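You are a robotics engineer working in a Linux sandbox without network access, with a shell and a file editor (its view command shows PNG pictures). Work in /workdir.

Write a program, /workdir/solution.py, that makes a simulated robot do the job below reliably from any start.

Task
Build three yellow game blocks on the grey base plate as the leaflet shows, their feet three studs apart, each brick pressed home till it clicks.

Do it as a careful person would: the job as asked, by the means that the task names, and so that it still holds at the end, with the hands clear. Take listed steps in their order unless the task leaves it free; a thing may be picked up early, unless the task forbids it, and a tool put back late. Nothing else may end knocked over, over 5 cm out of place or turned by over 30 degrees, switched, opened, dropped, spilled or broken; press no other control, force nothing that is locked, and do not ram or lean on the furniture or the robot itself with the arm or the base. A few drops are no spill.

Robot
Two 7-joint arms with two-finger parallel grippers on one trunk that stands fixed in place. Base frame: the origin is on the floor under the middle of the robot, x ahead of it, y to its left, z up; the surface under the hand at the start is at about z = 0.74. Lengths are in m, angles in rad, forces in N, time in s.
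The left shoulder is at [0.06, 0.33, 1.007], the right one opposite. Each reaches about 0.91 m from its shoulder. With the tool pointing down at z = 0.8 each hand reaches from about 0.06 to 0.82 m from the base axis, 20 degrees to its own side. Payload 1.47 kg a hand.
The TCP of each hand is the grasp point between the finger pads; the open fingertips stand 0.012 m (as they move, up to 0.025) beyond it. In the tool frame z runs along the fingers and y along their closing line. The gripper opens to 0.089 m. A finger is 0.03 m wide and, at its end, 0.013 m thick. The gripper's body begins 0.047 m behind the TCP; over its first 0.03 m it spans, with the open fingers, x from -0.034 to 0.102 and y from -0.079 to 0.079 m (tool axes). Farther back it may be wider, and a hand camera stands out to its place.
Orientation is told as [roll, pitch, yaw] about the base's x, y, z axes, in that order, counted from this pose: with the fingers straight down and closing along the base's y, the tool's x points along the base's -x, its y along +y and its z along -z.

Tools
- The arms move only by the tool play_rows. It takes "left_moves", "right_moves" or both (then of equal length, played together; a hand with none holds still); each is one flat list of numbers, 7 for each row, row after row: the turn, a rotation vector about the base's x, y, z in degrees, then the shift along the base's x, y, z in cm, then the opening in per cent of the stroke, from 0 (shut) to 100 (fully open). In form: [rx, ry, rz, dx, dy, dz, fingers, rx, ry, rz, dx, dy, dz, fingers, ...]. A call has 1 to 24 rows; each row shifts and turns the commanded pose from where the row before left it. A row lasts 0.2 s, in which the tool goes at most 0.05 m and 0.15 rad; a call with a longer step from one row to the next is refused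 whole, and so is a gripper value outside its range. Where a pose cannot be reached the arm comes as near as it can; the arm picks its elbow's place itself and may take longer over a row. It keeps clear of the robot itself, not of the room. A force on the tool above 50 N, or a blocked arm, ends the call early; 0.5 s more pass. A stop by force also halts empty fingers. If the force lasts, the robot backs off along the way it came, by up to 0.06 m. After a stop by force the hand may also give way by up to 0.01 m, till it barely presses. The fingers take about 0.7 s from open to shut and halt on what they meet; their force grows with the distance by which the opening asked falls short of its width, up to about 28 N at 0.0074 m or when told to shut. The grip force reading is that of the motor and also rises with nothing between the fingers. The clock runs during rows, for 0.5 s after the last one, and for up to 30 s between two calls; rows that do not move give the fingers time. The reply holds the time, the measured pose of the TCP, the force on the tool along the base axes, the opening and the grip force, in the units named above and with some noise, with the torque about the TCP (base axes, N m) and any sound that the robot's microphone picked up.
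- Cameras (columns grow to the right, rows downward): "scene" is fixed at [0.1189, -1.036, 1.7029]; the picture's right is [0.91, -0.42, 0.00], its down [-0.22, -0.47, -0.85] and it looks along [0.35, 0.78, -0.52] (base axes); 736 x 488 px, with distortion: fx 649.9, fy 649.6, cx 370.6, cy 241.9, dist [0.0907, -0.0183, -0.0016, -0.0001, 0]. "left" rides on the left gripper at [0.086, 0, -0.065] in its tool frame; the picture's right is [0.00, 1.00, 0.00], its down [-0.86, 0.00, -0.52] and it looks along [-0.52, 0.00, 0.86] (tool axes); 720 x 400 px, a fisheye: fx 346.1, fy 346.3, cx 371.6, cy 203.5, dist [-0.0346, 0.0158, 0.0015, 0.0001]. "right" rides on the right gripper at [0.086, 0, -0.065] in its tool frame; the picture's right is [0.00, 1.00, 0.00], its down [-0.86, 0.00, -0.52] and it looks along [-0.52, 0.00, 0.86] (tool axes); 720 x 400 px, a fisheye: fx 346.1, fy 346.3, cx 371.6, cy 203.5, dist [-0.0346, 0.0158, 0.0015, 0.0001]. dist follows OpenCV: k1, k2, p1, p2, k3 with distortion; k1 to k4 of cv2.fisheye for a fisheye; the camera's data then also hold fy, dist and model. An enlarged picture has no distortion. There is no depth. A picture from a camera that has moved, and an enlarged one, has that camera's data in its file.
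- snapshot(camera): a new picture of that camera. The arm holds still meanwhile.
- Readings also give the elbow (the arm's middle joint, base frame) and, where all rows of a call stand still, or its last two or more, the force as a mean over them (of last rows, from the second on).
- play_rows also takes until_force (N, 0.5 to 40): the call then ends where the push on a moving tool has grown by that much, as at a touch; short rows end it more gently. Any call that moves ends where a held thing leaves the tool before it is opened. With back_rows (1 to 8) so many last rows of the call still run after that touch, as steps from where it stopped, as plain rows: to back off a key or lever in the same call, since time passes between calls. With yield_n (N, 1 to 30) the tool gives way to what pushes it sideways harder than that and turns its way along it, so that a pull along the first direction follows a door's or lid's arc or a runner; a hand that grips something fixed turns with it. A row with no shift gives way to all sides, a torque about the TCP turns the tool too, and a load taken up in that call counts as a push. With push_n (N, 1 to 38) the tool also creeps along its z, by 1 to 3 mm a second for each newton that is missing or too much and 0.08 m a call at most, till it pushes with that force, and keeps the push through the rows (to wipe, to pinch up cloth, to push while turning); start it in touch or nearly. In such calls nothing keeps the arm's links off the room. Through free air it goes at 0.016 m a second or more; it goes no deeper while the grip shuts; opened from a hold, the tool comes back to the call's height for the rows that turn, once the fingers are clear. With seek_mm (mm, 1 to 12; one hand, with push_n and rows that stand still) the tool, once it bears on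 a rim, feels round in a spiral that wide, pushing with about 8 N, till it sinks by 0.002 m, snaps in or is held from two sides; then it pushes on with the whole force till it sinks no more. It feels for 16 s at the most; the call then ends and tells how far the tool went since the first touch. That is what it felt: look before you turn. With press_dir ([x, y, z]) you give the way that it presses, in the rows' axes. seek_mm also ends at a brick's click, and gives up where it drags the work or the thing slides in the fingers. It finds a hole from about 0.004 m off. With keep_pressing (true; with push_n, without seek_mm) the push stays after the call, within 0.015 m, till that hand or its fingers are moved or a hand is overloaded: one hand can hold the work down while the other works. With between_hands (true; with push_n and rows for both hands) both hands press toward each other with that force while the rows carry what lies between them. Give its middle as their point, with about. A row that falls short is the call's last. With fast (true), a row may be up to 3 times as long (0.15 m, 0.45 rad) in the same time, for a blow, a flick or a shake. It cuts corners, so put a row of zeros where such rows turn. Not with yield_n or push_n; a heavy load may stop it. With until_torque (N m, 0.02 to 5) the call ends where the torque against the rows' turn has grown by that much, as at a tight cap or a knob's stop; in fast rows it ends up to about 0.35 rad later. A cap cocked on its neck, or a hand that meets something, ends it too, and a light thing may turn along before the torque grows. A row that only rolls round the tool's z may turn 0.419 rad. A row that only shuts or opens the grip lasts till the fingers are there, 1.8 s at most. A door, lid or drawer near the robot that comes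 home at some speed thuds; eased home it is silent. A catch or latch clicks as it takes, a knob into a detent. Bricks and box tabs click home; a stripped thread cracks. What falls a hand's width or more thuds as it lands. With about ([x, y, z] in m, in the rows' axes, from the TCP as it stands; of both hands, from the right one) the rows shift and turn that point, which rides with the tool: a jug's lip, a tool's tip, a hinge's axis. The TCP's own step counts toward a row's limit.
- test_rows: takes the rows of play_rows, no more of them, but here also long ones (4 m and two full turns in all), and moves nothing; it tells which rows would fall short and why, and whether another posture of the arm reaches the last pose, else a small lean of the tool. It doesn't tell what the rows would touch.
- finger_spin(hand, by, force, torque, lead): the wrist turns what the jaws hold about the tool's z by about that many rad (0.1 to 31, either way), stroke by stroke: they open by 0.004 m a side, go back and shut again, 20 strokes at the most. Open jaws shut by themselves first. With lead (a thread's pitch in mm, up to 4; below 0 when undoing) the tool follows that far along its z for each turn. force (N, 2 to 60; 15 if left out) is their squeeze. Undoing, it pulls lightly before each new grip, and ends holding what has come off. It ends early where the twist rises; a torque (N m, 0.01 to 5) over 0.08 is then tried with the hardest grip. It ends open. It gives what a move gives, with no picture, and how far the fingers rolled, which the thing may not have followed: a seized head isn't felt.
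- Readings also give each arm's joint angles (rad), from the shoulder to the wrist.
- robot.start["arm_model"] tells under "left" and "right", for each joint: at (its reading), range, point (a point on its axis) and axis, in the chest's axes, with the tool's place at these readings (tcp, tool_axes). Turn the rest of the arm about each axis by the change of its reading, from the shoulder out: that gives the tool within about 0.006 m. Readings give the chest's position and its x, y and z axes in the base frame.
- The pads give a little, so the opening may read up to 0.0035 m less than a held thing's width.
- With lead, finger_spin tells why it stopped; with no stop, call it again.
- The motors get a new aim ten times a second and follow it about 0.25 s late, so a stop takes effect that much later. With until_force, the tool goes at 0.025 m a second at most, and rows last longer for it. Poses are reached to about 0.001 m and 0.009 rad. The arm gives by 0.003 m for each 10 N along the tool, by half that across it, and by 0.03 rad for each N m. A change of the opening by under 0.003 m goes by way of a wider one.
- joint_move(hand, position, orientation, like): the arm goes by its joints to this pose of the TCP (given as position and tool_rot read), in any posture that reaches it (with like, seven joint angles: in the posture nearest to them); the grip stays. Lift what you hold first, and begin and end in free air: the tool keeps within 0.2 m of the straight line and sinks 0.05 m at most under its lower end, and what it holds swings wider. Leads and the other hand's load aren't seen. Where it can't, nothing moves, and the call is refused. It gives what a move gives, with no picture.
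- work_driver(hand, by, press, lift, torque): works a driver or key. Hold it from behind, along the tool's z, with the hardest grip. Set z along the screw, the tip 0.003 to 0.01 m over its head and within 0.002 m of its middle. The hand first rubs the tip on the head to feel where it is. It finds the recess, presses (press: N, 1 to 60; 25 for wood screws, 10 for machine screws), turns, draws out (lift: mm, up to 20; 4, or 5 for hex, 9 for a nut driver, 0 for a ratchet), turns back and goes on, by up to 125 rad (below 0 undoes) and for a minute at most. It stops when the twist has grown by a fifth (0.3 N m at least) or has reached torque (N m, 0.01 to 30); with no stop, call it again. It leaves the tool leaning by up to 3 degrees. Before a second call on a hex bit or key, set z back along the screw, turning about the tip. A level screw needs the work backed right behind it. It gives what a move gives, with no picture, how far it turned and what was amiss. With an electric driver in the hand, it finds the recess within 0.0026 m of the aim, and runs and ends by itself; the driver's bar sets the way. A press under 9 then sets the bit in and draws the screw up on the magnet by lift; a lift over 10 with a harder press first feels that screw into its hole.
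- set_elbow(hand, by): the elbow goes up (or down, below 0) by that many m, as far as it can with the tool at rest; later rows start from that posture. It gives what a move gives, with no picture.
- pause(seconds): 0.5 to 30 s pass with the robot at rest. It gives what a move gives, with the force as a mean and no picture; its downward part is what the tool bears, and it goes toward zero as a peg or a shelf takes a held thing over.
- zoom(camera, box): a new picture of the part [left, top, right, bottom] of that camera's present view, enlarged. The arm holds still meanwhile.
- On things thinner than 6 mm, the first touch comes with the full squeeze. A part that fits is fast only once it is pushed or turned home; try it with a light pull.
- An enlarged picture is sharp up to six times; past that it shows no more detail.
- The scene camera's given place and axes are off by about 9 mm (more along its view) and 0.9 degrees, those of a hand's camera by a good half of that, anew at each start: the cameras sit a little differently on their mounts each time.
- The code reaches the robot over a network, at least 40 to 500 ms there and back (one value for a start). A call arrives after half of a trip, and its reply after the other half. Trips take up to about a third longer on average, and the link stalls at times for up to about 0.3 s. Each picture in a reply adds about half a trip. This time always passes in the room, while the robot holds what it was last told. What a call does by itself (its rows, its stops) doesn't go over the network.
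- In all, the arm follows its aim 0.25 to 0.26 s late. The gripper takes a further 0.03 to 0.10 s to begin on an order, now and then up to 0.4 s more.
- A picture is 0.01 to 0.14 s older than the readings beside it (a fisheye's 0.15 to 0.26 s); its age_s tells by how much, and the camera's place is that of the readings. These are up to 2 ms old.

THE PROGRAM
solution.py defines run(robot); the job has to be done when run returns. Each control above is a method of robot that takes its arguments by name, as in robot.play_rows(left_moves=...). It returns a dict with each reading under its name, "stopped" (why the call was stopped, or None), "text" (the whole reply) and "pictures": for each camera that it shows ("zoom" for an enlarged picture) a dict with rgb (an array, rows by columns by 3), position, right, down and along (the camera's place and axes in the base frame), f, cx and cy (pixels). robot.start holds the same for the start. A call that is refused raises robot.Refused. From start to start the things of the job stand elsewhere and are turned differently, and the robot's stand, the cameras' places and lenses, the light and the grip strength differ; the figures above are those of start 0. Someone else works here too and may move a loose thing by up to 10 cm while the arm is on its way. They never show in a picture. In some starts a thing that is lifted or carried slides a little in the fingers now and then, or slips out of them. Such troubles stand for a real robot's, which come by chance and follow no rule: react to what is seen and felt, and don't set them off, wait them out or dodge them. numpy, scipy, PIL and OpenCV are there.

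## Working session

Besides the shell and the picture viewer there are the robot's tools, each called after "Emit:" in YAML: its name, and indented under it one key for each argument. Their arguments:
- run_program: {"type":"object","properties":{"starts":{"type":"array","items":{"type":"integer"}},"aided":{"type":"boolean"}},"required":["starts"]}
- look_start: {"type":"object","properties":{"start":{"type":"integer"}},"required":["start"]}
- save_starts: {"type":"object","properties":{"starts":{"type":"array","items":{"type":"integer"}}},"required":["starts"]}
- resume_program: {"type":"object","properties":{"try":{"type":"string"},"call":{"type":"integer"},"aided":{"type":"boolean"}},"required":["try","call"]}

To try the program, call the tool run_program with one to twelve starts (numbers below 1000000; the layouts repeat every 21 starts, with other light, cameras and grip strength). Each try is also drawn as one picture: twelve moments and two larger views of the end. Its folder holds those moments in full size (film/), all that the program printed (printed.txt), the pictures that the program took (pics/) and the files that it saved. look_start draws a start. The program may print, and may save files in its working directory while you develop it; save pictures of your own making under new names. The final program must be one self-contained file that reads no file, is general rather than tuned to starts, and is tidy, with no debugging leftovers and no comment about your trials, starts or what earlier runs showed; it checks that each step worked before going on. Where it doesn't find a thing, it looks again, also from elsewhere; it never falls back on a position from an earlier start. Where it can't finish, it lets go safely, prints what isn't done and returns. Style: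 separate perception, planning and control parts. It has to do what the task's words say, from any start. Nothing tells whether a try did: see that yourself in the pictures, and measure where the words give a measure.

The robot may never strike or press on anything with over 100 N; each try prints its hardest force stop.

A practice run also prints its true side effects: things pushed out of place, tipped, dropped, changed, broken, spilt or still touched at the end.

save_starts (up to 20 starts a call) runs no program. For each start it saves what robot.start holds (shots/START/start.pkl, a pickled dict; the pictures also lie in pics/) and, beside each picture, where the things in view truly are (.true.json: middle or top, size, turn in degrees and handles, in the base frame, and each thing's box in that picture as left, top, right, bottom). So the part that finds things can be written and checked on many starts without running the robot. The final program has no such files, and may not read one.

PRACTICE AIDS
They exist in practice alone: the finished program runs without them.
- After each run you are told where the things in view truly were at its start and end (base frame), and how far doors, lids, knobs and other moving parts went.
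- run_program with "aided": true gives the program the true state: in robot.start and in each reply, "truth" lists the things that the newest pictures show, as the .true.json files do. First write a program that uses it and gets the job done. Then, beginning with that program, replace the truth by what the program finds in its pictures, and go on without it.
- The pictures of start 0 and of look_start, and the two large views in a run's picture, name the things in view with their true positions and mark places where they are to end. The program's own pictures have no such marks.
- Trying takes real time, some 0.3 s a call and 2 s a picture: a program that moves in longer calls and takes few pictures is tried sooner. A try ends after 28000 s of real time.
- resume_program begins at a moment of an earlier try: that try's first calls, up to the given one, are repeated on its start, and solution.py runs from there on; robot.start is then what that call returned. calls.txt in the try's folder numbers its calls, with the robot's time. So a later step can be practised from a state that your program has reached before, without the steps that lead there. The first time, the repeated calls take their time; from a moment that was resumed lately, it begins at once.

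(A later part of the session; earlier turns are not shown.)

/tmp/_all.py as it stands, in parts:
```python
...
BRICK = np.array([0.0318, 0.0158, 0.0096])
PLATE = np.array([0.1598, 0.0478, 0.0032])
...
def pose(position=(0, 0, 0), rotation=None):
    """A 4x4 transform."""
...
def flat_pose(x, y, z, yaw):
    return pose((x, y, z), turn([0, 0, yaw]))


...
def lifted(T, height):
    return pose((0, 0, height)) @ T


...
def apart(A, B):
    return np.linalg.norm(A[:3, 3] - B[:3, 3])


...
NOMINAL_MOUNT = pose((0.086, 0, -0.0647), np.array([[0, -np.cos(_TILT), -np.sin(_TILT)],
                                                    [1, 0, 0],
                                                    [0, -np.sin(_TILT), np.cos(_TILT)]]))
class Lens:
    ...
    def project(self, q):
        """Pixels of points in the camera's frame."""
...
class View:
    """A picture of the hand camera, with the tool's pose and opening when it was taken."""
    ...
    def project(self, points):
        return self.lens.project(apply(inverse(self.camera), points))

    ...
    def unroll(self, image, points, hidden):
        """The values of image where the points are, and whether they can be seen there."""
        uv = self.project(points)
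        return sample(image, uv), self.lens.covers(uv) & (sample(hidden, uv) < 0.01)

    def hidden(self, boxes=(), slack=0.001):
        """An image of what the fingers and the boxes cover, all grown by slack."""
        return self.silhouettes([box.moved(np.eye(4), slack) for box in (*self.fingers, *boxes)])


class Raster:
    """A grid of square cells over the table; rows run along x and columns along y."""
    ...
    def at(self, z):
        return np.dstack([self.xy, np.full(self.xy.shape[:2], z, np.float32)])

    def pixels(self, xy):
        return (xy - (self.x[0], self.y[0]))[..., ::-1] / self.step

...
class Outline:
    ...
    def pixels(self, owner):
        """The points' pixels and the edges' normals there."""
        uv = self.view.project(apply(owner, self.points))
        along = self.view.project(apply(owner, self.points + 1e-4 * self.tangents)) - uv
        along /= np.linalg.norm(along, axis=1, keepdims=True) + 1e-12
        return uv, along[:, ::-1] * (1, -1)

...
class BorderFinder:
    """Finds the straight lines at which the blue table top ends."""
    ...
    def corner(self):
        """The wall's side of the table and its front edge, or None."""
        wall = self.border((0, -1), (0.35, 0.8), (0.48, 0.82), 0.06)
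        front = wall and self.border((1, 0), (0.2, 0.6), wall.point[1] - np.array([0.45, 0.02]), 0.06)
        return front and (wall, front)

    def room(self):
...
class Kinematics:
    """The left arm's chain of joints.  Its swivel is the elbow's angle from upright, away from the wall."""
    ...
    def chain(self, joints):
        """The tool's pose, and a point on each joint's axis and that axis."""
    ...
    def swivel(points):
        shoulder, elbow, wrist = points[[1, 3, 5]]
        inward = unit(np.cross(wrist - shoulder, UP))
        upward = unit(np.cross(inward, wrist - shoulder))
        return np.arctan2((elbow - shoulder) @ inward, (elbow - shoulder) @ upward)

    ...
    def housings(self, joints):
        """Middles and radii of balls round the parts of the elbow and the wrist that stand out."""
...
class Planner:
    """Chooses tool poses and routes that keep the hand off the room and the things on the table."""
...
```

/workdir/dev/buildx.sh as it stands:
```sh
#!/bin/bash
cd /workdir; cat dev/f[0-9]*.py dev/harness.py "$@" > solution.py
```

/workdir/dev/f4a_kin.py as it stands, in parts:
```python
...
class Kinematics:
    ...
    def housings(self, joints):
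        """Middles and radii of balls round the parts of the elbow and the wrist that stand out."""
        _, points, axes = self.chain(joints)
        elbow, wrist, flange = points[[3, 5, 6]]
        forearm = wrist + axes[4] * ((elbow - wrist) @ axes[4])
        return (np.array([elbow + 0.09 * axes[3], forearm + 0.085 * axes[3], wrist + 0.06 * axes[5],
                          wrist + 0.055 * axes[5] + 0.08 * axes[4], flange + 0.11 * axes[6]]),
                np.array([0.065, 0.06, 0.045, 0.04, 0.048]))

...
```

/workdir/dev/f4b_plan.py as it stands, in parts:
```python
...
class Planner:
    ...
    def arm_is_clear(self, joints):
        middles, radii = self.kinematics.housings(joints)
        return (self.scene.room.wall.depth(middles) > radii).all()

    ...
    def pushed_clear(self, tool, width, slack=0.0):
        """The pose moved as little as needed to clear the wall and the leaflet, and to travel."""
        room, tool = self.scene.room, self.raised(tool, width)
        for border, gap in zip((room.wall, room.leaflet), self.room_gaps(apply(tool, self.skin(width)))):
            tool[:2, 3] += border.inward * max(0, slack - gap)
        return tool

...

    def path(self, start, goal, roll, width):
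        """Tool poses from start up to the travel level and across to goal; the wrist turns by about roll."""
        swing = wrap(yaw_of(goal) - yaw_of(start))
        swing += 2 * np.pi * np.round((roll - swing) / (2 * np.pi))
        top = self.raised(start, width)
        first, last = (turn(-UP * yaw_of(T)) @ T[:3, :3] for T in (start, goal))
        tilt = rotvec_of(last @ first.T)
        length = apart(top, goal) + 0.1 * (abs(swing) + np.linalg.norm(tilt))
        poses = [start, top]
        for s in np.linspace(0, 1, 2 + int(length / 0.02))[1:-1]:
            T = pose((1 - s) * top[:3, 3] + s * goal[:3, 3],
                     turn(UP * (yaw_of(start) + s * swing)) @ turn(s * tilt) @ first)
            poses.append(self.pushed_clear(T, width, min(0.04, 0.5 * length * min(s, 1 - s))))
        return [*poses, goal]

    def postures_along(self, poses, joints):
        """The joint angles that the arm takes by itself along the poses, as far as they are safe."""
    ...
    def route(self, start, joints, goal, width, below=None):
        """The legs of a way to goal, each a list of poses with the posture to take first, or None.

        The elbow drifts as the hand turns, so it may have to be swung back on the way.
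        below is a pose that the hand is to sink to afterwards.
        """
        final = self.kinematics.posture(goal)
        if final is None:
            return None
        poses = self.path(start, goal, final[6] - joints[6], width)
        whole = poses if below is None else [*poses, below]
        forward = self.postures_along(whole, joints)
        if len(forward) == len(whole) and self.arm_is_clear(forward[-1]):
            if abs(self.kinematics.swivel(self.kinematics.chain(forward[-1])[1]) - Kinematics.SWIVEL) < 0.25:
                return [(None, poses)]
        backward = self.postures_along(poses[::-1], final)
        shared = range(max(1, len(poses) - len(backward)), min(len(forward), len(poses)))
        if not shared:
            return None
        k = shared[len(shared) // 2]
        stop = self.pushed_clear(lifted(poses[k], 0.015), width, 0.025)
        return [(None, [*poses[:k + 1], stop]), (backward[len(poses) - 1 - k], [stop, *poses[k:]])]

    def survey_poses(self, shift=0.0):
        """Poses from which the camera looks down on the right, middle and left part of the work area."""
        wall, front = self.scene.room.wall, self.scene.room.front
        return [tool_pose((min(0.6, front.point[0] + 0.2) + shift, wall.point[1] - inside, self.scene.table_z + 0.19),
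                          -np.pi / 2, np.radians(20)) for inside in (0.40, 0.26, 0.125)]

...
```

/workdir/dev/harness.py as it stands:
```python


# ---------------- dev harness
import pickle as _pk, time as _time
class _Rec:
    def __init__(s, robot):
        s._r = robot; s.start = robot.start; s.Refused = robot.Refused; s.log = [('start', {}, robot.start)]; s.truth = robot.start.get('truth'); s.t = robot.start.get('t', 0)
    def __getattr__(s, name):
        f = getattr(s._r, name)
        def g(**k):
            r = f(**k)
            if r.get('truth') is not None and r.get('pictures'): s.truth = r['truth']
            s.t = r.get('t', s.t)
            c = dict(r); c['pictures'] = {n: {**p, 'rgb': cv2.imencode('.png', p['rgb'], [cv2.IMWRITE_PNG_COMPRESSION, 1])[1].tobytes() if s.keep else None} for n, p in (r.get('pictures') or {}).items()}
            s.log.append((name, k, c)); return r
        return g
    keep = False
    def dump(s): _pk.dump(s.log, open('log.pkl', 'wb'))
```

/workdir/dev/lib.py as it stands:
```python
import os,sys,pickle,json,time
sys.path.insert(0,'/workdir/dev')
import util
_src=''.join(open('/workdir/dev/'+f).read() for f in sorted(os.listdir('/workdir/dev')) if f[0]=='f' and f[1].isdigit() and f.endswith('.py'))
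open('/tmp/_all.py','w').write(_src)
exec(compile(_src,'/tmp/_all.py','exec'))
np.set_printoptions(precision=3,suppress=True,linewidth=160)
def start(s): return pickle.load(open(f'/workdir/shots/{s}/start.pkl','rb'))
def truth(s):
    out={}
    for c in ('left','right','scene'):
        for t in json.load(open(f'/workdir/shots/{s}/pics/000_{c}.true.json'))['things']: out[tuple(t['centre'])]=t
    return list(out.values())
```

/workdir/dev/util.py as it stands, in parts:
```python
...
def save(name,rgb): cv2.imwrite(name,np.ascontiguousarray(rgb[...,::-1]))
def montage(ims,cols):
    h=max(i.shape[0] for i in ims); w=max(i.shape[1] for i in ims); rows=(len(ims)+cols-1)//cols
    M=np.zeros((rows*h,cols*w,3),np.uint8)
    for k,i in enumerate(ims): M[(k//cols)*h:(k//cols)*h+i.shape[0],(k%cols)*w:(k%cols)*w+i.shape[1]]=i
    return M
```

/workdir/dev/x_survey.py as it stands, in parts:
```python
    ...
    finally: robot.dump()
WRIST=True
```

```bash
cd /workdir/dev; python - <<'E'
s=open('f4b_plan.py').read()
s=s.replace('''    def path(self, start, goal, roll, width):
        """Tool poses from start up to the travel level and across to goal; the wrist turns by about roll."""
''','''    def path(self, start, goal, roll, width, detour):
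        """Tool poses from start up to the travel level and across to goal; the wrist turns by about roll.

        detour (0 to 1) draws the path toward the middle of the arm's range.
        """
        middle = np.array([0.55, self.scene.room.wall.point[1] - 0.25, self.scene.table_z + 0.14])
''')
s=s.replace('''            T = pose((1 - s) * top[:3, 3] + s * goal[:3, 3],
''','''            straight = (1 - s) * top[:3, 3] + s * goal[:3, 3]
            T = pose(straight + detour * np.sin(np.pi * s) * (middle - straight),
''').replace("length = apart(top, goal) + 0.1 * (abs(swing) + np.linalg.norm(tilt))","length = apart(top, goal) + 0.1 * (abs(swing) + np.linalg.norm(tilt)) + 0.3 * detour")
a=s.index("        poses = self.path(start, goal, final[6]"); b=s.index("    def survey_poses")
s=s[:a]+'''        for detour in (0.0, 0.3, 0.8):
            poses = self.path(start, goal, final[6] - joints[6], width, detour)
            whole = poses if below is None else [*poses, below]
            forward = self.postures_along(whole, joints)
            if len(forward) == len(whole) and self.arm_is_clear(forward[-1]):
                if abs(Kinematics.swivel(self.kinematics.chain(forward[-1])[1]) - Kinematics.SWIVEL) < 0.25:
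                    return [(None, poses)]
            backward = self.postures_along(poses[::-1], final)
            shared = range(max(1, len(poses) - len(backward)), min(len(forward), len(poses)))
            if shared:
                k = shared[len(shared) // 2]
                stop = self.pushed_clear(lifted(poses[k], 0.015), width, 0.025)
                return [(None, [*poses[:k + 1], stop]), (backward[len(poses) - 1 - k], [stop, *poses[k:]])]
        return None

'''+s[b:]
open('f4b_plan.py','w').write(s)
E
python _a.py; python fake.py | tr '\n' ' '; ./buildx.sh dev/x_survey.py
```

```text
0 11211222221222212221122 2.3 1 11211222221211222211211 2.1 2 11112221212211111111222 1.8 3 11211222221221211212122 2.4 4 11222212212122112222212 1.9 5 11211222221212222211112 2.1 6 11211222221212222121121 2.4 7 11211222221122121211211 2.0 8 11211222222211111112221 3.2 9 11211222122212222112121 2.6 10 11211221111111211121222 1.7 11 11211222221111111122111 1.7 12 11211221122121111112211 1.5 13 11211211122222122211111 2.1 14 11211211211222212221211 2.2 15 11211221112111122112212 1.9 16 11211221121212211121212 2.1 17 11112222122222221122212 3.8 18 11211222221112221112121 2.5 19 11221212211121222212112 2.5 
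```

Emit:
run_program:
  starts: [17]
  aided: true

```text
start 17: the program ran to its end; ended at 71 s after 38 calls; force stops 0; side effects: none; picture: runs/020_start17/film.png
truly, at the start (base frame, m): grey base plate middle [0.639, 0.223, 0.742], turned 90.0 degrees; yellow two-by-four brick middle [0.549, 0.084, 0.746], turned -14.0 degrees; yellow two-by-four brick middle [0.862, 0.165, 0.746], turned 129.0 degrees; yellow two-by-four brick middle [0.77, 0.314, 0.746], turned 130.0 degrees; yellow two-by-four brick middle [0.81, 0.121, 0.746], turned 62.0 degrees; yellow two-by-four brick middle [0.769, 0.261, 0.746], turned 9.0 degrees; yellow two-by-four brick middle [0.57, 0.203, 0.746], turned -130.0 degrees; yellow two-by-four brick middle [0.608, 0.38, 0.746], turned -169.0 degrees; yellow two-by-four brick middle [0.866, 0.324, 0.746], turned -6.0 degrees; yellow two-by-four brick middle [0.721, 0.167, 0.746], turned 7.0 degrees; yellow two-by-four brick middle [0.716, 0.392, 0.746], turned -114.0 degrees; yellow two-by-four brick middle [0.563, 0.385, 0.746], turned 96.0 degrees; yellow two-by-four brick middle [0.57, 0.147, 0.746], turned 163.0 degrees; yellow two-by-four brick middle [0.825, 0.415, 0.746], turned -147.0 degrees; yellow two-by-four brick middle [0.561, 0.317, 0.746], turned 44.0 degrees; yellow two-by-four brick middle [0.691, 0.342, 0.746], turned 96.0 degrees
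truly, at the end (base frame, m): grey base plate middle [0.639, 0.223, 0.742], turned 90.0 degrees; yellow two-by-four brick middle [0.549, 0.084, 0.746], turned -14.0 degrees; yellow two-by-four brick middle [0.862, 0.165, 0.746], turned 129.0 degrees; yellow two-by-four brick middle [0.77, 0.314, 0.746], turned 130.0 degrees; yellow two-by-four brick middle [0.81, 0.121, 0.746], turned 62.0 degrees; yellow two-by-four brick middle [0.769, 0.261, 0.746], turned 9.0 degrees; yellow two-by-four brick middle [0.57, 0.203, 0.746], turned -130.0 degrees; yellow two-by-four brick middle [0.608, 0.38, 0.746], turned -169.0 degrees; yellow two-by-four brick middle [0.866, 0.324, 0.746], turned -6.0 degrees; yellow two-by-four brick middle [0.721, 0.167, 0.746], turned 7.0 degrees; yellow two-by-four brick middle [0.716, 0.392, 0.746], turned -114.0 degrees; yellow two-by-four brick middle [0.563, 0.385, 0.746], turned 96.0 degrees; yellow two-by-four brick middle [0.57, 0.147, 0.746], turned 163.0 degrees; yellow two-by-four brick middle [0.825, 0.415, 0.746], turned -147.0 degrees; yellow two-by-four brick middle [0.561, 0.317, 0.746], turned 44.0 degrees; yellow two-by-four brick middle [0.691, 0.342, 0.746], turned 96.0 degrees
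20.8 1 0.47 [ 0  0  0  2  4 -5] | 23.7 1 0.43 [1 0 0 1 2 3] | 31.4 2 0.57 [ 0 -1  0 -4 -1 -1] | 35.0 1 0.61 [ 0  1  0  7 -6  2] | 38.7 1 0.52 [ 0 -1  1 -2  5  4] | 46.2 2 0.51 [ 0  0  0 -1 -1 -2] | 50.1 1 0.8 [0 1 0 1 2 3] | 53.4 1 0.52 [ 0 -1 -2 -3 -6  0] | 56.4 1 0.53 [-1  1  0  4  6  2] | 60.7 1 0.67 [ 2 -3  1  3 -3  3] | 67.3 2 0.53 [ 2 -1  0 -2  4 -3] | 70.6 1 0.43 [-1  1  2  4 -6  3] |
```

```bash
cd /workdir/dev; cat > _a.py <<'E'
from lib import *
import glob
log=pickle.load(open('/workdir/runs/020_start17/log.pkl','rb'))
kin=Kinematics(log[0][2]); pic=log[0][2]['pictures']['scene']
print(set(l for n,k,r in log for l in r['text'].split('\n') if 'lean' in l or 'hardest' in l))
files=sorted(glob.glob('/workdir/runs/020_start17/pics/*scene.png'))[1:]
qs=[np.array(r['left_joint angles']) for n,k,r in log if n=='joint_move'][1:]
ims=[]
for f,q in zip(files,qs):
    im=cv2.imread(f)[...,::-1].copy(); T,p,a=kin.chain(q)
    im=cv2.resize(im,None,fx=1.5,fy=1.5)
    uv=util.project(pic,np.vstack([p,T[:3,3]]))*1.5
    for k in range(len(uv)-1): cv2.line(im,tuple(uv[k].astype(int)),tuple(uv[k+1].astype(int)),(255,0,0),1)
    for c,r in zip(*kin.housings(q)):
        e=util.project(pic,c)*1.5; d=(c-pic['position'])@pic['along']; cv2.circle(im,tuple(e.astype(int)),int(r/d*650*1.5),(0,0,255),1)
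    ims.append(im[:400,:900])
fs=sorted(glob.glob('/workdir/runs/020_start17/pics/*left.png'))[1:4]
ims+=[cv2.imread(f)[...,::-1] for f in fs[:3:2]]
util.save('/tmp/o.png',util.montage(ims,2))
E
python _a.py
```

```text
set()
```

View /tmp/o.png

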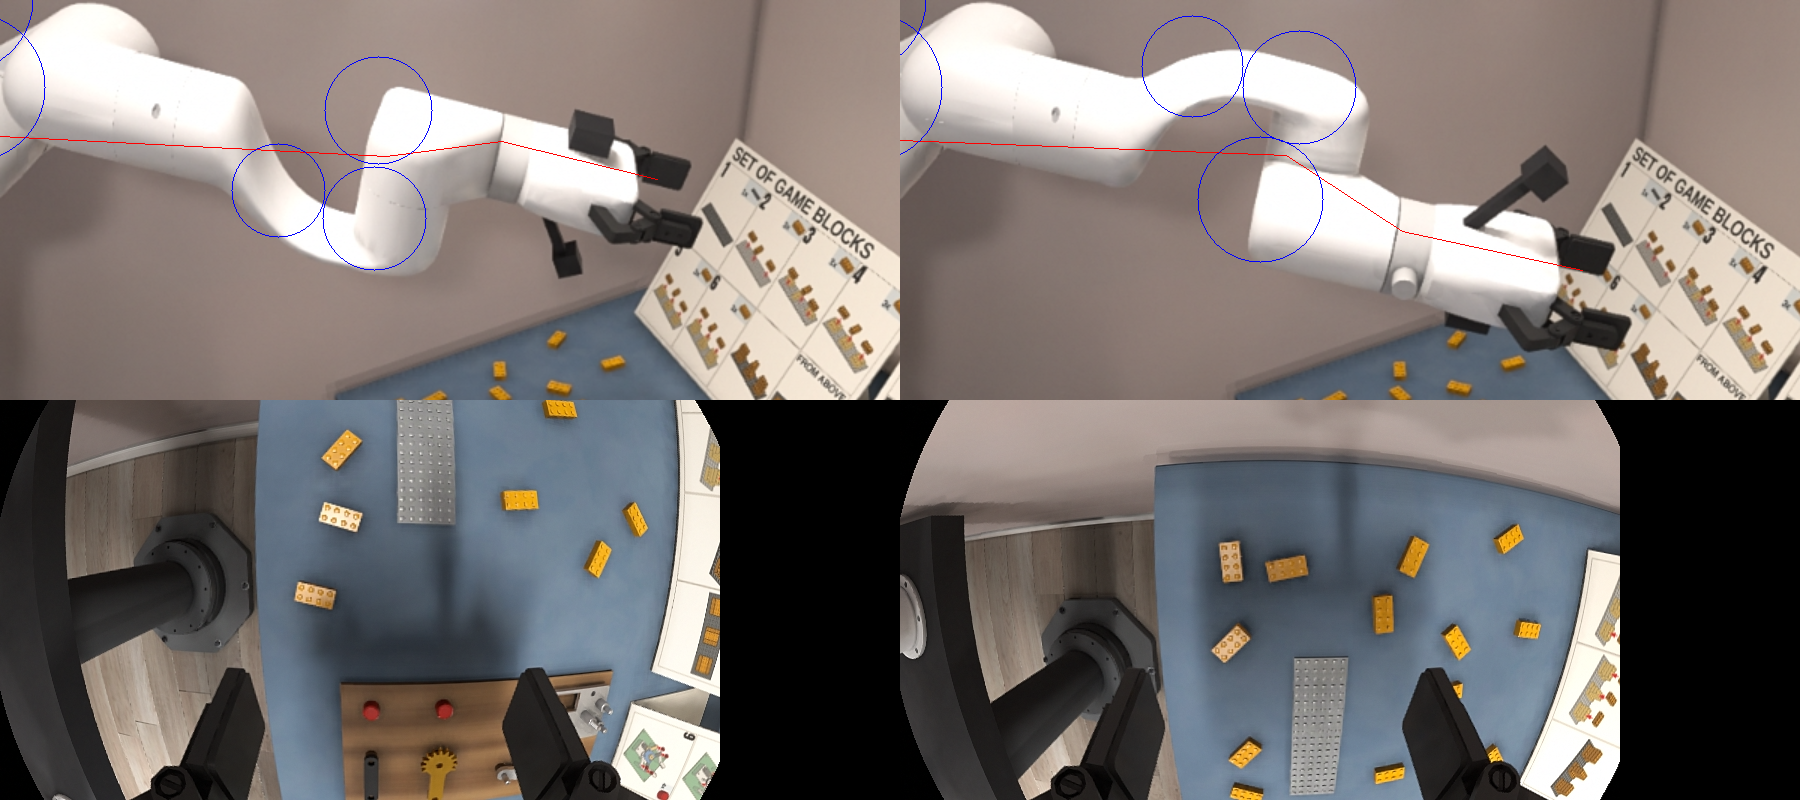

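```bash
cd /workdir/dev; sed -i 's/np.array(\[0.065, 0.06, 0.045, 0.04, 0.048\])/np.array([0.065, 0.06, 0.055, 0.045, 0.05])/' f4a_kin.py; sed -i 's/WRIST=True/WRIST=False/; s/^            print(robot.t,len(legs).*//' x_survey.py; ./buildx.sh dev/x_survey.py
```

```text
(no output)
```

Emit:
run_program:
  starts: [4,6,11,12,14,15,16]
  aided: true

```text
start 4: the program ran to its end; ended at 56 s after 42 calls; force stops 0; side effects: none; picture: runs/021_start4/film.png
truly, at the start (base frame, m): grey base plate middle [0.407, 0.287, 0.742], turned 76.0 degrees; yellow two-by-four brick middle [0.677, 0.194, 0.746], turned -87.0 degrees; yellow two-by-four brick middle [0.596, 0.286, 0.746], turned 150.0 degrees; yellow two-by-four brick middle [0.577, 0.206, 0.746], turned 43.0 degrees; yellow two-by-four brick middle [0.495, 0.165, 0.746], turned -58.0 degrees; yellow two-by-four brick middle [0.481, 0.447, 0.746], turned 53.0 degrees; yellow two-by-four brick middle [0.617, 0.148, 0.746], turned 90.0 degrees; yellow two-by-four brick middle [0.416, 0.122, 0.746], turned 123.0 degrees; yellow two-by-four brick middle [0.688, 0.359, 0.746], turned 150.0 degrees; yellow two-by-four brick middle [0.555, 0.437, 0.746], turned 136.0 degrees; yellow two-by-four brick middle [0.391, 0.481, 0.746], turned -7.0 degrees; yellow two-by-four brick middle [0.489, 0.222, 0.746], turned -50.0 degrees; yellow two-by-four brick middle [0.541, 0.299, 0.746], turned 46.0 degrees; yellow two-by-four brick middle [0.675, 0.291, 0.746], turned 175.0 degrees; yellow two-by-four brick middle [0.498, 0.394, 0.746], turned -97.0 degrees; yellow two-by-four brick middle [0.501, 0.111, 0.746], turned 63.0 degrees
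truly, at the end (base frame, m): grey base plate middle [0.407, 0.287, 0.742], turned 76.0 degrees; yellow two-by-four brick middle [0.677, 0.194, 0.746], turned -87.0 degrees; yellow two-by-four brick middle [0.596, 0.286, 0.746], turned 150.0 degrees; yellow two-by-four brick middle [0.577, 0.206, 0.746], turned 43.0 degrees; yellow two-by-four brick middle [0.495, 0.165, 0.746], turned -58.0 degrees; yellow two-by-four brick middle [0.481, 0.447, 0.746], turned 53.0 degrees; yellow two-by-four brick middle [0.617, 0.148, 0.746], turned 90.0 degrees; yellow two-by-four brick middle [0.416, 0.122, 0.746], turned 123.0 degrees; yellow two-by-four brick middle [0.688, 0.359, 0.746], turned 150.0 degrees; yellow two-by-four brick middle [0.555, 0.437, 0.746], turned 136.0 degrees; yellow two-by-four brick middle [0.391, 0.481, 0.746], turned -7.0 degrees; yellow two-by-four brick middle [0.489, 0.222, 0.746], turned -50.0 degrees; yellow two-by-four brick middle [0.541, 0.299, 0.746], turned 46.0 degrees; yellow two-by-four brick middle [0.675, 0.291, 0.746], turned 175.0 degrees; yellow two-by-four brick middle [0.498, 0.394, 0.746], turned -97.0 degrees; yellow two-by-four brick middle [0.501, 0.111, 0.746], turned 63.0 degrees

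start 6: the program crashed; ended at 15 s after 8 calls; force stops 0; side effects: none; picture: runs/021_start6/film.png
truly, at the start (base frame, m): grey base plate middle [0.474, 0.332, 0.742], turned -36.0 degrees; yellow two-by-four brick middle [0.66, 0.215, 0.746], turned 137.0 degrees; yellow two-by-four brick middle [0.641, 0.165, 0.746], turned 12.0 degrees; yellow two-by-four brick middle [0.713, 0.285, 0.746], turned 165.0 degrees; yellow two-by-four brick middle [0.636, 0.492, 0.746], turned 91.0 degrees; yellow two-by-four brick middle [0.586, 0.334, 0.746], turned 139.0 degrees; yellow two-by-four brick middle [0.431, 0.485, 0.746], turned 98.0 degrees; yellow two-by-four brick middle [0.527, 0.55, 0.746], turned 169.0 degrees; yellow two-by-four brick middle [0.644, 0.334, 0.746], turned 78.0 degrees; yellow two-by-four brick middle [0.7, 0.468, 0.746], turned -33.0 degrees; yellow two-by-four brick middle [0.522, 0.142, 0.746], turned -56.0 degrees; yellow two-by-four brick middle [0.501, 0.187, 0.746], turned -179.0 degrees; yellow two-by-four brick middle [0.719, 0.154, 0.746], turned -140.0 degrees; yellow two-by-four brick middle [0.445, 0.438, 0.746], turned -28.0 degrees; yellow two-by-four brick middle [0.477, 0.231, 0.746], turned 15.0 degrees; yellow two-by-four brick middle [0.624, 0.389, 0.746], turned -43.0 degrees
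truly, at the end (base frame, m): grey base plate middle [0.474, 0.332, 0.742], turned -36.0 degrees; yellow two-by-four brick middle [0.66, 0.215, 0.746], turned 137.0 degrees; yellow two-by-four brick middle [0.641, 0.165, 0.746], turned 12.0 degrees; yellow two-by-four brick middle [0.713, 0.285, 0.746], turned 165.0 degrees; yellow two-by-four brick middle [0.636, 0.492, 0.746], turned 91.0 degrees; yellow two-by-four brick middle [0.586, 0.334, 0.746], turned 139.0 degrees; yellow two-by-four brick middle [0.431, 0.485, 0.746], turned 98.0 degrees; yellow two-by-four brick middle [0.527, 0.55, 0.746], turned 169.0 degrees; yellow two-by-four brick middle [0.644, 0.334, 0.746], turned 78.0 degrees; yellow two-by-four brick middle [0.7, 0.468, 0.746], turned -33.0 degrees; yellow two-by-four brick middle [0.522, 0.142, 0.746], turned -56.0 degrees; yellow two-by-four brick middle [0.501, 0.187, 0.746], turned -179.0 degrees; yellow two-by-four brick middle [0.719, 0.154, 0.746], turned -140.0 degrees; yellow two-by-four brick middle [0.445, 0.438, 0.746], turned -28.0 degrees; yellow two-by-four brick middle [0.477, 0.231, 0.746], turned 15.0 degrees; yellow two-by-four brick middle [0.624, 0.389, 0.746], turned -43.0 degrees
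Traceback (most recent call last):
  File "solution.py", line 1002, in run
    T=plan.viewpoint(c,np.radians(yaw),np.radians(lean),0.19)
  File "solution.py", line 829, in viewpoint
    tool = self.pushed_clear(wanted, STROKE, 0.01)
  File "solution.py", line 754, in pushed_clear
    for border, gap in zip((room.wall, room.leaflet), self.room_gaps(apply(tool, self.skin(width)))):
                            ^^^^^^^^^
AttributeError: 'NoneType' object has no attribute 'wall'

start 11: the program ran to its end; ended at 58 s after 36 calls; force stops 0; side effects: none; picture: runs/021_start11/film.png
truly, at the start (base frame, m): grey base plate middle [0.499, 0.375, 0.742], turned -84.0 degrees; yellow two-by-four brick middle [0.68, 0.222, 0.746], turned -131.0 degrees; yellow two-by-four brick middle [0.674, 0.415, 0.746], turned -147.0 degrees; yellow two-by-four brick middle [0.488, 0.225, 0.746], turned 56.0 degrees; yellow two-by-four brick middle [0.655, 0.469, 0.746], turned 45.0 degrees; yellow two-by-four brick middle [0.599, 0.241, 0.746], turned 35.0 degrees; yellow two-by-four brick middle [0.725, 0.418, 0.746], turned 116.0 degrees; yellow two-by-four brick middle [0.752, 0.337, 0.746], turned 47.0 degrees; yellow two-by-four brick middle [0.657, 0.267, 0.746], turned 16.0 degrees; yellow two-by-four brick middle [0.783, 0.42, 0.746], turned 113.0 degrees; yellow two-by-four brick middle [0.536, 0.168, 0.746], turned 136.0 degrees; yellow two-by-four brick middle [0.809, 0.251, 0.746], turned -154.0 degrees; yellow two-by-four brick middle [0.663, 0.17, 0.746], turned -33.0 degrees; yellow two-by-four brick middle [0.599, 0.425, 0.746], turned -147.0 degrees; yellow two-by-four brick middle [0.648, 0.529, 0.746], turned -16.0 degrees; yellow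 two-by-four brick middle [0.685, 0.338, 0.746], turned 86.0 degrees
truly, at the end (base frame, m): grey base plate middle [0.499, 0.375, 0.742], turned -84.0 degrees; yellow two-by-four brick middle [0.68, 0.222, 0.746], turned -131.0 degrees; yellow two-by-four brick middle [0.674, 0.415, 0.746], turned -147.0 degrees; yellow two-by-four brick middle [0.488, 0.225, 0.746], turned 56.0 degrees; yellow two-by-four brick middle [0.655, 0.469, 0.746], turned 45.0 degrees; yellow two-by-four brick middle [0.599, 0.241, 0.746], turned 35.0 degrees; yellow two-by-four brick middle [0.725, 0.418, 0.746], turned 116.0 degrees; yellow two-by-four brick middle [0.752, 0.337, 0.746], turned 47.0 degrees; yellow two-by-four brick middle [0.657, 0.267, 0.746], turned 16.0 degrees; yellow two-by-four brick middle [0.783, 0.42, 0.746], turned 113.0 degrees; yellow two-by-four brick middle [0.536, 0.168, 0.746], turned 136.0 degrees; yellow two-by-four brick middle [0.809, 0.251, 0.746], turned -154.0 degrees; yellow two-by-four brick middle [0.663, 0.17, 0.746], turned -33.0 degrees; yellow two-by-four brick middle [0.599, 0.425, 0.746], turned -147.0 degrees; yellow two-by-four brick middle [0.648, 0.529, 0.746], turned -16.0 degrees; yellow two-by-four brick middle [0.685, 0.338, 0.746], turned 86.0 degrees

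start 12: the program ran to its end; ended at 49 s after 32 calls; force stops 0; side effects: none; picture: runs/021_start12/film.png
truly, at the start (base frame, m): grey base plate middle [0.587, 0.267, 0.742], turned 87.0 degrees; yellow two-by-four brick middle [0.702, 0.205, 0.746], turned 101.0 degrees; yellow two-by-four brick middle [0.629, 0.404, 0.746], turned 123.0 degrees; yellow two-by-four brick middle [0.503, 0.392, 0.746], turned -91.0 degrees; yellow two-by-four brick middle [0.513, 0.288, 0.746], turned 66.0 degrees; yellow two-by-four brick middle [0.622, 0.099, 0.746], turned -124.0 degrees; yellow two-by-four brick middle [0.727, 0.395, 0.746], turned 160.0 degrees; yellow two-by-four brick middle [0.714, 0.337, 0.746], turned -12.0 degrees; yellow two-by-four brick middle [0.722, 0.46, 0.746], turned -21.0 degrees; yellow two-by-four brick middle [0.699, 0.098, 0.746], turned -109.0 degrees; yellow two-by-four brick middle [0.654, 0.296, 0.746], turned 37.0 degrees; yellow two-by-four brick middle [0.559, 0.092, 0.746], turned 95.0 degrees; yellow two-by-four brick middle [0.556, 0.44, 0.746], turned -149.0 degrees; yellow two-by-four brick middle [0.671, 0.502, 0.746], turned -177.0 degrees; yellow two-by-four brick middle [0.77, 0.274, 0.746], turned -36.0 degrees; yellow two-by-four brick middle [0.656, 0.344, 0.746], turned -159.0 degrees
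truly, at the end (base frame, m): grey base plate middle [0.587, 0.267, 0.742], turned 87.0 degrees; yellow two-by-four brick middle [0.702, 0.205, 0.746], turned 101.0 degrees; yellow two-by-four brick middle [0.629, 0.404, 0.746], turned 123.0 degrees; yellow two-by-four brick middle [0.503, 0.392, 0.746], turned -91.0 degrees; yellow two-by-four brick middle [0.513, 0.288, 0.746], turned 66.0 degrees; yellow two-by-four brick middle [0.622, 0.099, 0.746], turned -124.0 degrees; yellow two-by-four brick middle [0.727, 0.395, 0.746], turned 160.0 degrees; yellow two-by-four brick middle [0.714, 0.337, 0.746], turned -12.0 degrees; yellow two-by-four brick middle [0.722, 0.46, 0.746], turned -21.0 degrees; yellow two-by-four brick middle [0.699, 0.098, 0.746], turned -109.0 degrees; yellow two-by-four brick middle [0.654, 0.296, 0.746], turned 37.0 degrees; yellow two-by-four brick middle [0.559, 0.092, 0.746], turned 95.0 degrees; yellow two-by-four brick middle [0.556, 0.44, 0.746], turned -149.0 degrees; yellow two-by-four brick middle [0.671, 0.502, 0.746], turned -177.0 degrees; yellow two-by-four brick middle [0.77, 0.274, 0.746], turned -36.0 degrees; yellow two-by-four brick middle [0.656, 0.344, 0.746], turned -159.0 degrees

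start 14: the program ran to its end; ended at 55 s after 38 calls; force stops 0; side effects: none; picture: runs/021_start14/film.png
truly, at the start (base frame, m): grey base plate middle [0.484, 0.207, 0.742], turned -86.0 degrees; yellow two-by-four brick middle [0.693, 0.178, 0.746], turned 105.0 degrees; yellow two-by-four brick middle [0.628, 0.14, 0.746], turned -34.0 degrees; yellow two-by-four brick middle [0.519, 0.352, 0.746], turned 180.0 degrees; yellow two-by-four brick middle [0.609, 0.262, 0.746], turned -106.0 degrees; yellow two-by-four brick middle [0.731, 0.273, 0.746], turned 28.0 degrees; yellow two-by-four brick middle [0.432, 0.016, 0.746], turned -10.0 degrees; yellow two-by-four brick middle [0.494, 0.05, 0.746], turned 37.0 degrees; yellow two-by-four brick middle [0.759, 0.317, 0.746], turned 14.0 degrees; yellow two-by-four brick middle [0.735, 0.079, 0.746], turned -69.0 degrees; yellow two-by-four brick middle [0.45, 0.376, 0.746], turned -80.0 degrees; yellow two-by-four brick middle [0.554, 0.174, 0.746], turned 137.0 degrees; yellow two-by-four brick middle [0.68, 0.286, 0.746], turned -18.0 degrees; yellow two-by-four brick middle [0.705, 0.344, 0.746], turned 104.0 degrees; yellow two-by-four brick middle [0.429, 0.159, 0.746], turned -91.0 degrees; yellow two-by-four brick middle [0.414, 0.2, 0.746], turned -180.0 degrees
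truly, at the end (base frame, m): grey base plate middle [0.484, 0.207, 0.742], turned -86.0 degrees; yellow two-by-four brick middle [0.693, 0.178, 0.746], turned 105.0 degrees; yellow two-by-four brick middle [0.628, 0.14, 0.746], turned -34.0 degrees; yellow two-by-four brick middle [0.519, 0.352, 0.746], turned 180.0 degrees; yellow two-by-four brick middle [0.609, 0.262, 0.746], turned -106.0 degrees; yellow two-by-four brick middle [0.731, 0.273, 0.746], turned 28.0 degrees; yellow two-by-four brick middle [0.432, 0.016, 0.746], turned -10.0 degrees; yellow two-by-four brick middle [0.494, 0.05, 0.746], turned 37.0 degrees; yellow two-by-four brick middle [0.759, 0.317, 0.746], turned 14.0 degrees; yellow two-by-four brick middle [0.735, 0.079, 0.746], turned -69.0 degrees; yellow two-by-four brick middle [0.45, 0.376, 0.746], turned -80.0 degrees; yellow two-by-four brick middle [0.554, 0.174, 0.746], turned 137.0 degrees; yellow two-by-four brick middle [0.68, 0.286, 0.746], turned -18.0 degrees; yellow two-by-four brick middle [0.705, 0.344, 0.746], turned 104.0 degrees; yellow two-by-four brick middle [0.429, 0.159, 0.746], turned -91.0 degrees; yellow two-by-four brick middle [0.414, 0.2, 0.746], turned -180.0 degrees

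start 15: the program ran to its end; ended at 52 s after 36 calls; force stops 0; side effects: none; picture: runs/021_start15/film.png
truly, at the start (base frame, m): grey base plate middle [0.527, 0.375, 0.742], turned -99.0 degrees; yellow two-by-four brick middle [0.678, 0.451, 0.746], turned -95.0 degrees; yellow two-by-four brick middle [0.611, 0.435, 0.746], turned 122.0 degrees; yellow two-by-four brick middle [0.54, 0.524, 0.746], turned -55.0 degrees; yellow two-by-four brick middle [0.69, 0.362, 0.746], turned -47.0 degrees; yellow two-by-four brick middle [0.656, 0.562, 0.746], turned 34.0 degrees; yellow two-by-four brick middle [0.624, 0.287, 0.746], turned -169.0 degrees; yellow two-by-four brick middle [0.501, 0.19, 0.746], turned -101.0 degrees; yellow two-by-four brick middle [0.456, 0.459, 0.746], turned 120.0 degrees; yellow two-by-four brick middle [0.614, 0.347, 0.746], turned -90.0 degrees; yellow two-by-four brick middle [0.753, 0.517, 0.746], turned -95.0 degrees; yellow two-by-four brick middle [0.544, 0.199, 0.746], turned -82.0 degrees; yellow two-by-four brick middle [0.538, 0.248, 0.746], turned 97.0 degrees; yellow two-by-four brick middle [0.678, 0.256, 0.746], turned 23.0 degrees; yellow two-by-four brick middle [0.566, 0.575, 0.746], turned 80.0 degrees; yellow two-by-four brick middle [0.455, 0.262, 0.746], turned 111.0 degrees
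truly, at the end (base frame, m): grey base plate middle [0.527, 0.375, 0.742], turned -99.0 degrees; yellow two-by-four brick middle [0.678, 0.451, 0.746], turned -95.0 degrees; yellow two-by-four brick middle [0.611, 0.435, 0.746], turned 122.0 degrees; yellow two-by-four brick middle [0.54, 0.524, 0.746], turned -55.0 degrees; yellow two-by-four brick middle [0.69, 0.362, 0.746], turned -47.0 degrees; yellow two-by-four brick middle [0.656, 0.562, 0.746], turned 34.0 degrees; yellow two-by-four brick middle [0.624, 0.287, 0.746], turned -169.0 degrees; yellow two-by-four brick middle [0.501, 0.19, 0.746], turned -101.0 degrees; yellow two-by-four brick middle [0.456, 0.459, 0.746], turned 120.0 degrees; yellow two-by-four brick middle [0.614, 0.347, 0.746], turned -90.0 degrees; yellow two-by-four brick middle [0.753, 0.517, 0.746], turned -95.0 degrees; yellow two-by-four brick middle [0.544, 0.199, 0.746], turned -82.0 degrees; yellow two-by-four brick middle [0.538, 0.248, 0.746], turned 97.0 degrees; yellow two-by-four brick middle [0.678, 0.256, 0.746], turned 23.0 degrees; yellow two-by-four brick middle [0.566, 0.575, 0.746], turned 80.0 degrees; yellow two-by-four brick middle [0.455, 0.262, 0.746], turned 111.0 degrees

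start 16: the program ran to its end; ended at 52 s after 32 calls; force stops 0; side effects: none; picture: runs/021_start16/film.png
truly, at the start (base frame, m): grey base plate middle [0.589, 0.272, 0.742], turned 90.0 degrees; yellow two-by-four brick middle [0.713, 0.149, 0.746], turned -75.0 degrees; yellow two-by-four brick middle [0.665, 0.363, 0.746], turned -9.0 degrees; yellow two-by-four brick middle [0.593, 0.4, 0.746], turned 116.0 degrees; yellow two-by-four brick middle [0.495, 0.183, 0.746], turned -34.0 degrees; yellow two-by-four brick middle [0.688, 0.296, 0.746], turned -29.0 degrees; yellow two-by-four brick middle [0.708, 0.227, 0.746], turned 139.0 degrees; yellow two-by-four brick middle [0.585, 0.156, 0.746], turned 17.0 degrees; yellow two-by-four brick middle [0.785, 0.133, 0.746], turned -140.0 degrees; yellow two-by-four brick middle [0.617, 0.451, 0.746], turned 60.0 degrees; yellow two-by-four brick middle [0.687, 0.425, 0.746], turned -12.0 degrees; yellow two-by-four brick middle [0.787, 0.418, 0.746], turned -80.0 degrees; yellow two-by-four brick middle [0.521, 0.452, 0.746], turned -26.0 degrees; yellow two-by-four brick middle [0.52, 0.254, 0.746], turned -152.0 degrees; yellow two-by-four brick middle [0.538, 0.394, 0.746], turned -105.0 degrees; yellow two-by-four brick middle [0.481, 0.334, 0.746], turned -34.0 degrees
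truly, at the end (base frame, m): grey base plate middle [0.589, 0.272, 0.742], turned 90.0 degrees; yellow two-by-four brick middle [0.713, 0.149, 0.746], turned -75.0 degrees; yellow two-by-four brick middle [0.665, 0.363, 0.746], turned -9.0 degrees; yellow two-by-four brick middle [0.593, 0.4, 0.746], turned 116.0 degrees; yellow two-by-four brick middle [0.495, 0.183, 0.746], turned -34.0 degrees; yellow two-by-four brick middle [0.688, 0.296, 0.746], turned -29.0 degrees; yellow two-by-four brick middle [0.708, 0.227, 0.746], turned 139.0 degrees; yellow two-by-four brick middle [0.585, 0.156, 0.746], turned 17.0 degrees; yellow two-by-four brick middle [0.785, 0.133, 0.746], turned -140.0 degrees; yellow two-by-four brick middle [0.617, 0.451, 0.746], turned 60.0 degrees; yellow two-by-four brick middle [0.687, 0.425, 0.746], turned -12.0 degrees; yellow two-by-four brick middle [0.787, 0.418, 0.746], turned -80.0 degrees; yellow two-by-four brick middle [0.521, 0.452, 0.746], turned -26.0 degrees; yellow two-by-four brick middle [0.52, 0.254, 0.746], turned -152.0 degrees; yellow two-by-four brick middle [0.538, 0.394, 0.746], turned -105.0 degrees; yellow two-by-four brick middle [0.481, 0.334, 0.746], turned -34.0 degrees
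```

```bash
cd /workdir/dev
cat >> lib.py <<'E'
import glob
def run_pics(d):
    """list of (call index, name, picture dict with rgb, reply)"""
    log=pickle.load(open(f'/workdir/runs/{d}/log.pkl','rb'))
    files=[f for f in sorted(glob.glob(f'/workdir/runs/{d}/pics/*.png')) if not os.path.basename(f).startswith('000_')]
    out=[]; k=0
    for i,(n,kw,r) in enumerate(log[1:],1):
        for name,p in r['pictures'].items():
            if k>=len(files): break
            f=files[k]; k+=1
            if name=='scene': continue
            p=dict(p); p['rgb']=cv2.imread(f)[...,::-1].copy(); out.append((i,name,p,r))
    return log,out
def run_views(d,mount=None):
    log,pics=run_pics(d)
    return log,[View(p,NOMINAL_MOUNT if mount is None else mount,r['left_width']) for i,n,p,r in pics]
def true_pose(t):
    shape=PLATE if 'plate' in t['name'] else BRICK
    return flat_pose(t['centre'][0],t['centre'][1],0.7398,np.radians(t.get('turn',t.get('turn_deg',0))))
SURVEYS=['020_start17']+[f'021_start{s}' for s in (4,6,11,12,14,15,16)]
E
cat > _a.py <<'E'
from lib import *
ims=[]
for d in SURVEYS:
    log,views=run_views(d); views=views[:3]
    if d==SURVEYS[0]: print(log[0][2]['truth'][0])
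    bf=BorderFinder(views,0.74); room=bf.room(); c=bf.corner()
    R=Raster((0.3,-0.1),(1.0,0.66),0.002); acc=0;n=0
    for v in views:
        val,seen=v.unroll(v.rgb,R.at(0.74),v.hidden()); acc=acc+val*seen[...,None]; n=n+seen
    im=(acc/np.maximum(n,1)[...,None]).astype(np.uint8)
    for b in ([room.wall,room.front,room.leaflet,room.board] if room else c):
        t=b.inward[::-1]*(1,-1); p=R.pixels(np.array([b.point-t,b.point+t])).astype(int); cv2.line(im,tuple(p[0]),tuple(p[1]),(255,0,0),1)
    ims.append(im[::-1,::-1])
util.save('/tmp/o.png',util.montage(ims,4))
E
python _a.py
```

```text
Traceback (most recent call last):
  File "/workdir/dev/_a.py", line 4, in <module>
    log,views=run_views(d); views=views[:3]
              ~~~~~~~~~^^^
  File "/workdir/dev/lib.py", line 29, in run_views
    return log,[View(p,NOMINAL_MOUNT if mount is None else mount,r['left_width']) for i,n,p,r in pics]
                                                                 ~^^^^^^^^^^^^^^
KeyError: 'left_width'
```

View /tmp/o.png

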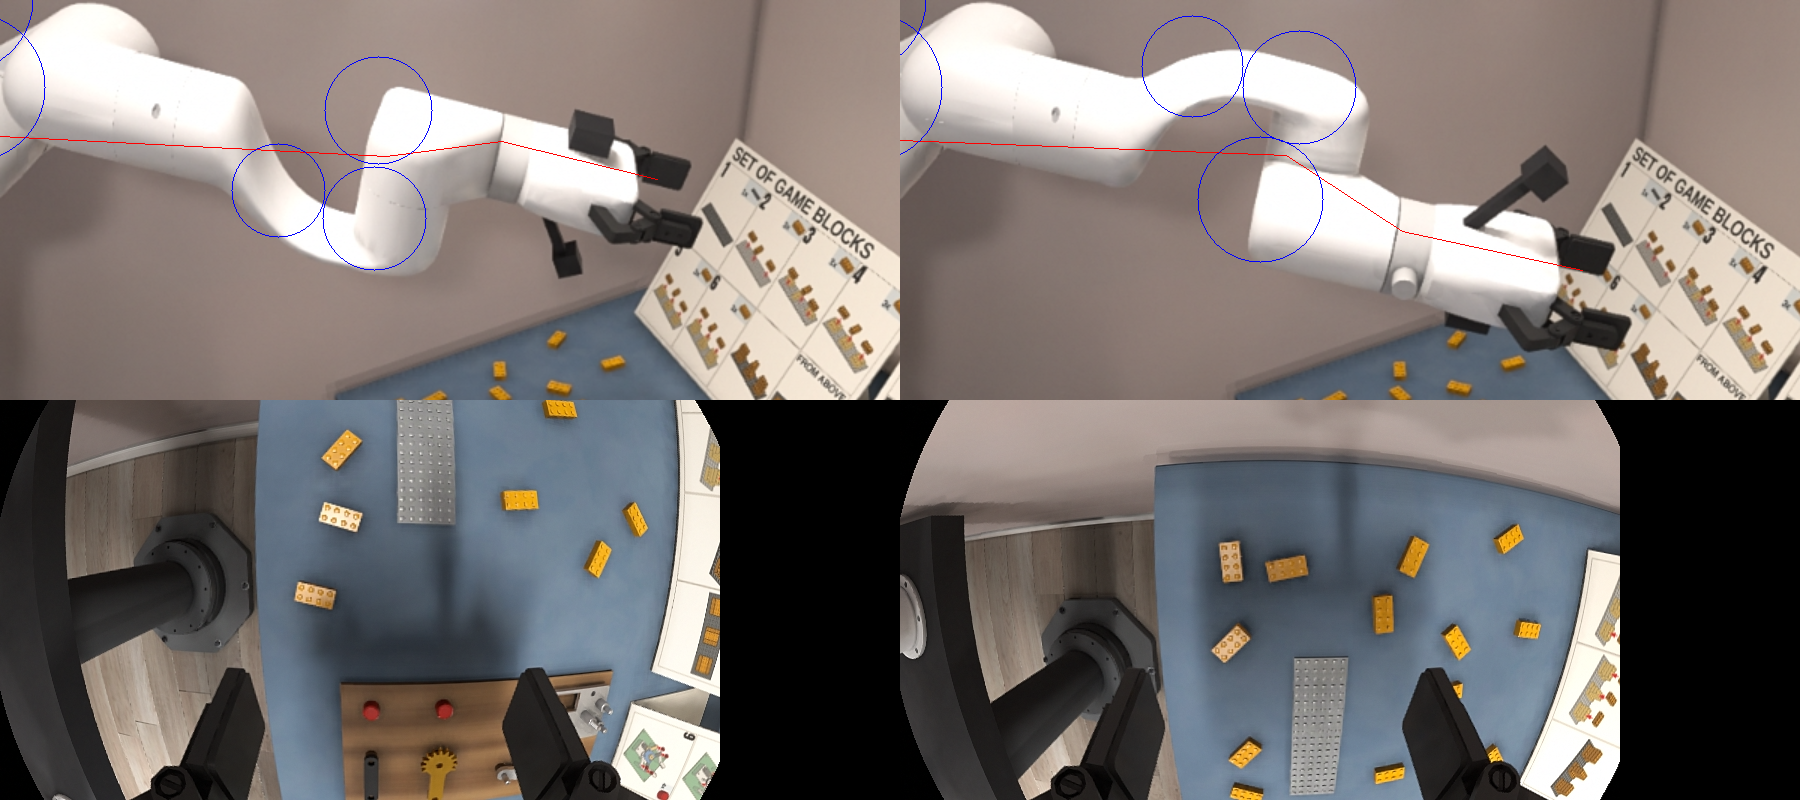

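```bash
cd /workdir/dev; python - <<'E'
s=open('lib.py').read()
s=s.replace("    out=[]; k=0\n","    out=[]; k=0; last=log[0][2]\n").replace("        for name,p in r['pictures'].items():","        if 'left_width' in r: last=r\n        for name,p in r['pictures'].items():").replace("out.append((i,name,p,r))","out.append((i,name,p,{**last,**r}))")
open('lib.py','w').write(s)
E
rm /tmp/o.png; python _a.py
```

```text
{'name': 'grey base plate', 'centre': [0.639, 0.223, 0.742], 'size': [0.16, 0.048, 0.005], 'yaw': 90.0, 'tilt': 0, 'foot_top_z': [0.74, 0.745]}Traceback (most recent call last):
  File "/workdir/dev/_a.py", line 11, in <module>
    for b in ([room.wall,room.front,room.leaflet,room.board] if room else c):
              ^^^^^^^^^^^^^^^^^^^^^^^^^^^^^^^^^^^^^^^^^^^^^^^^^^^^^^^^^^^^^
TypeError: 'NoneType' object is not iterable
```

View /tmp/o.png

```text
The path /tmp/o.png does not exist. Please provide a valid path.
```

```bash
cd /workdir/dev; sed -i "s/t.get('turn',t.get('turn_deg',0))/t['yaw']/" lib.py; sed -i 's/if room else c):/if room else c or []):/; s/    if d==SURVEYS.*//' _a.py; python _a.py && ls -la /tmp/o.png
```

```text
-rw-r--r-- 1 agent agent 1140418 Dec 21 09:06 /tmp/o.png
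```

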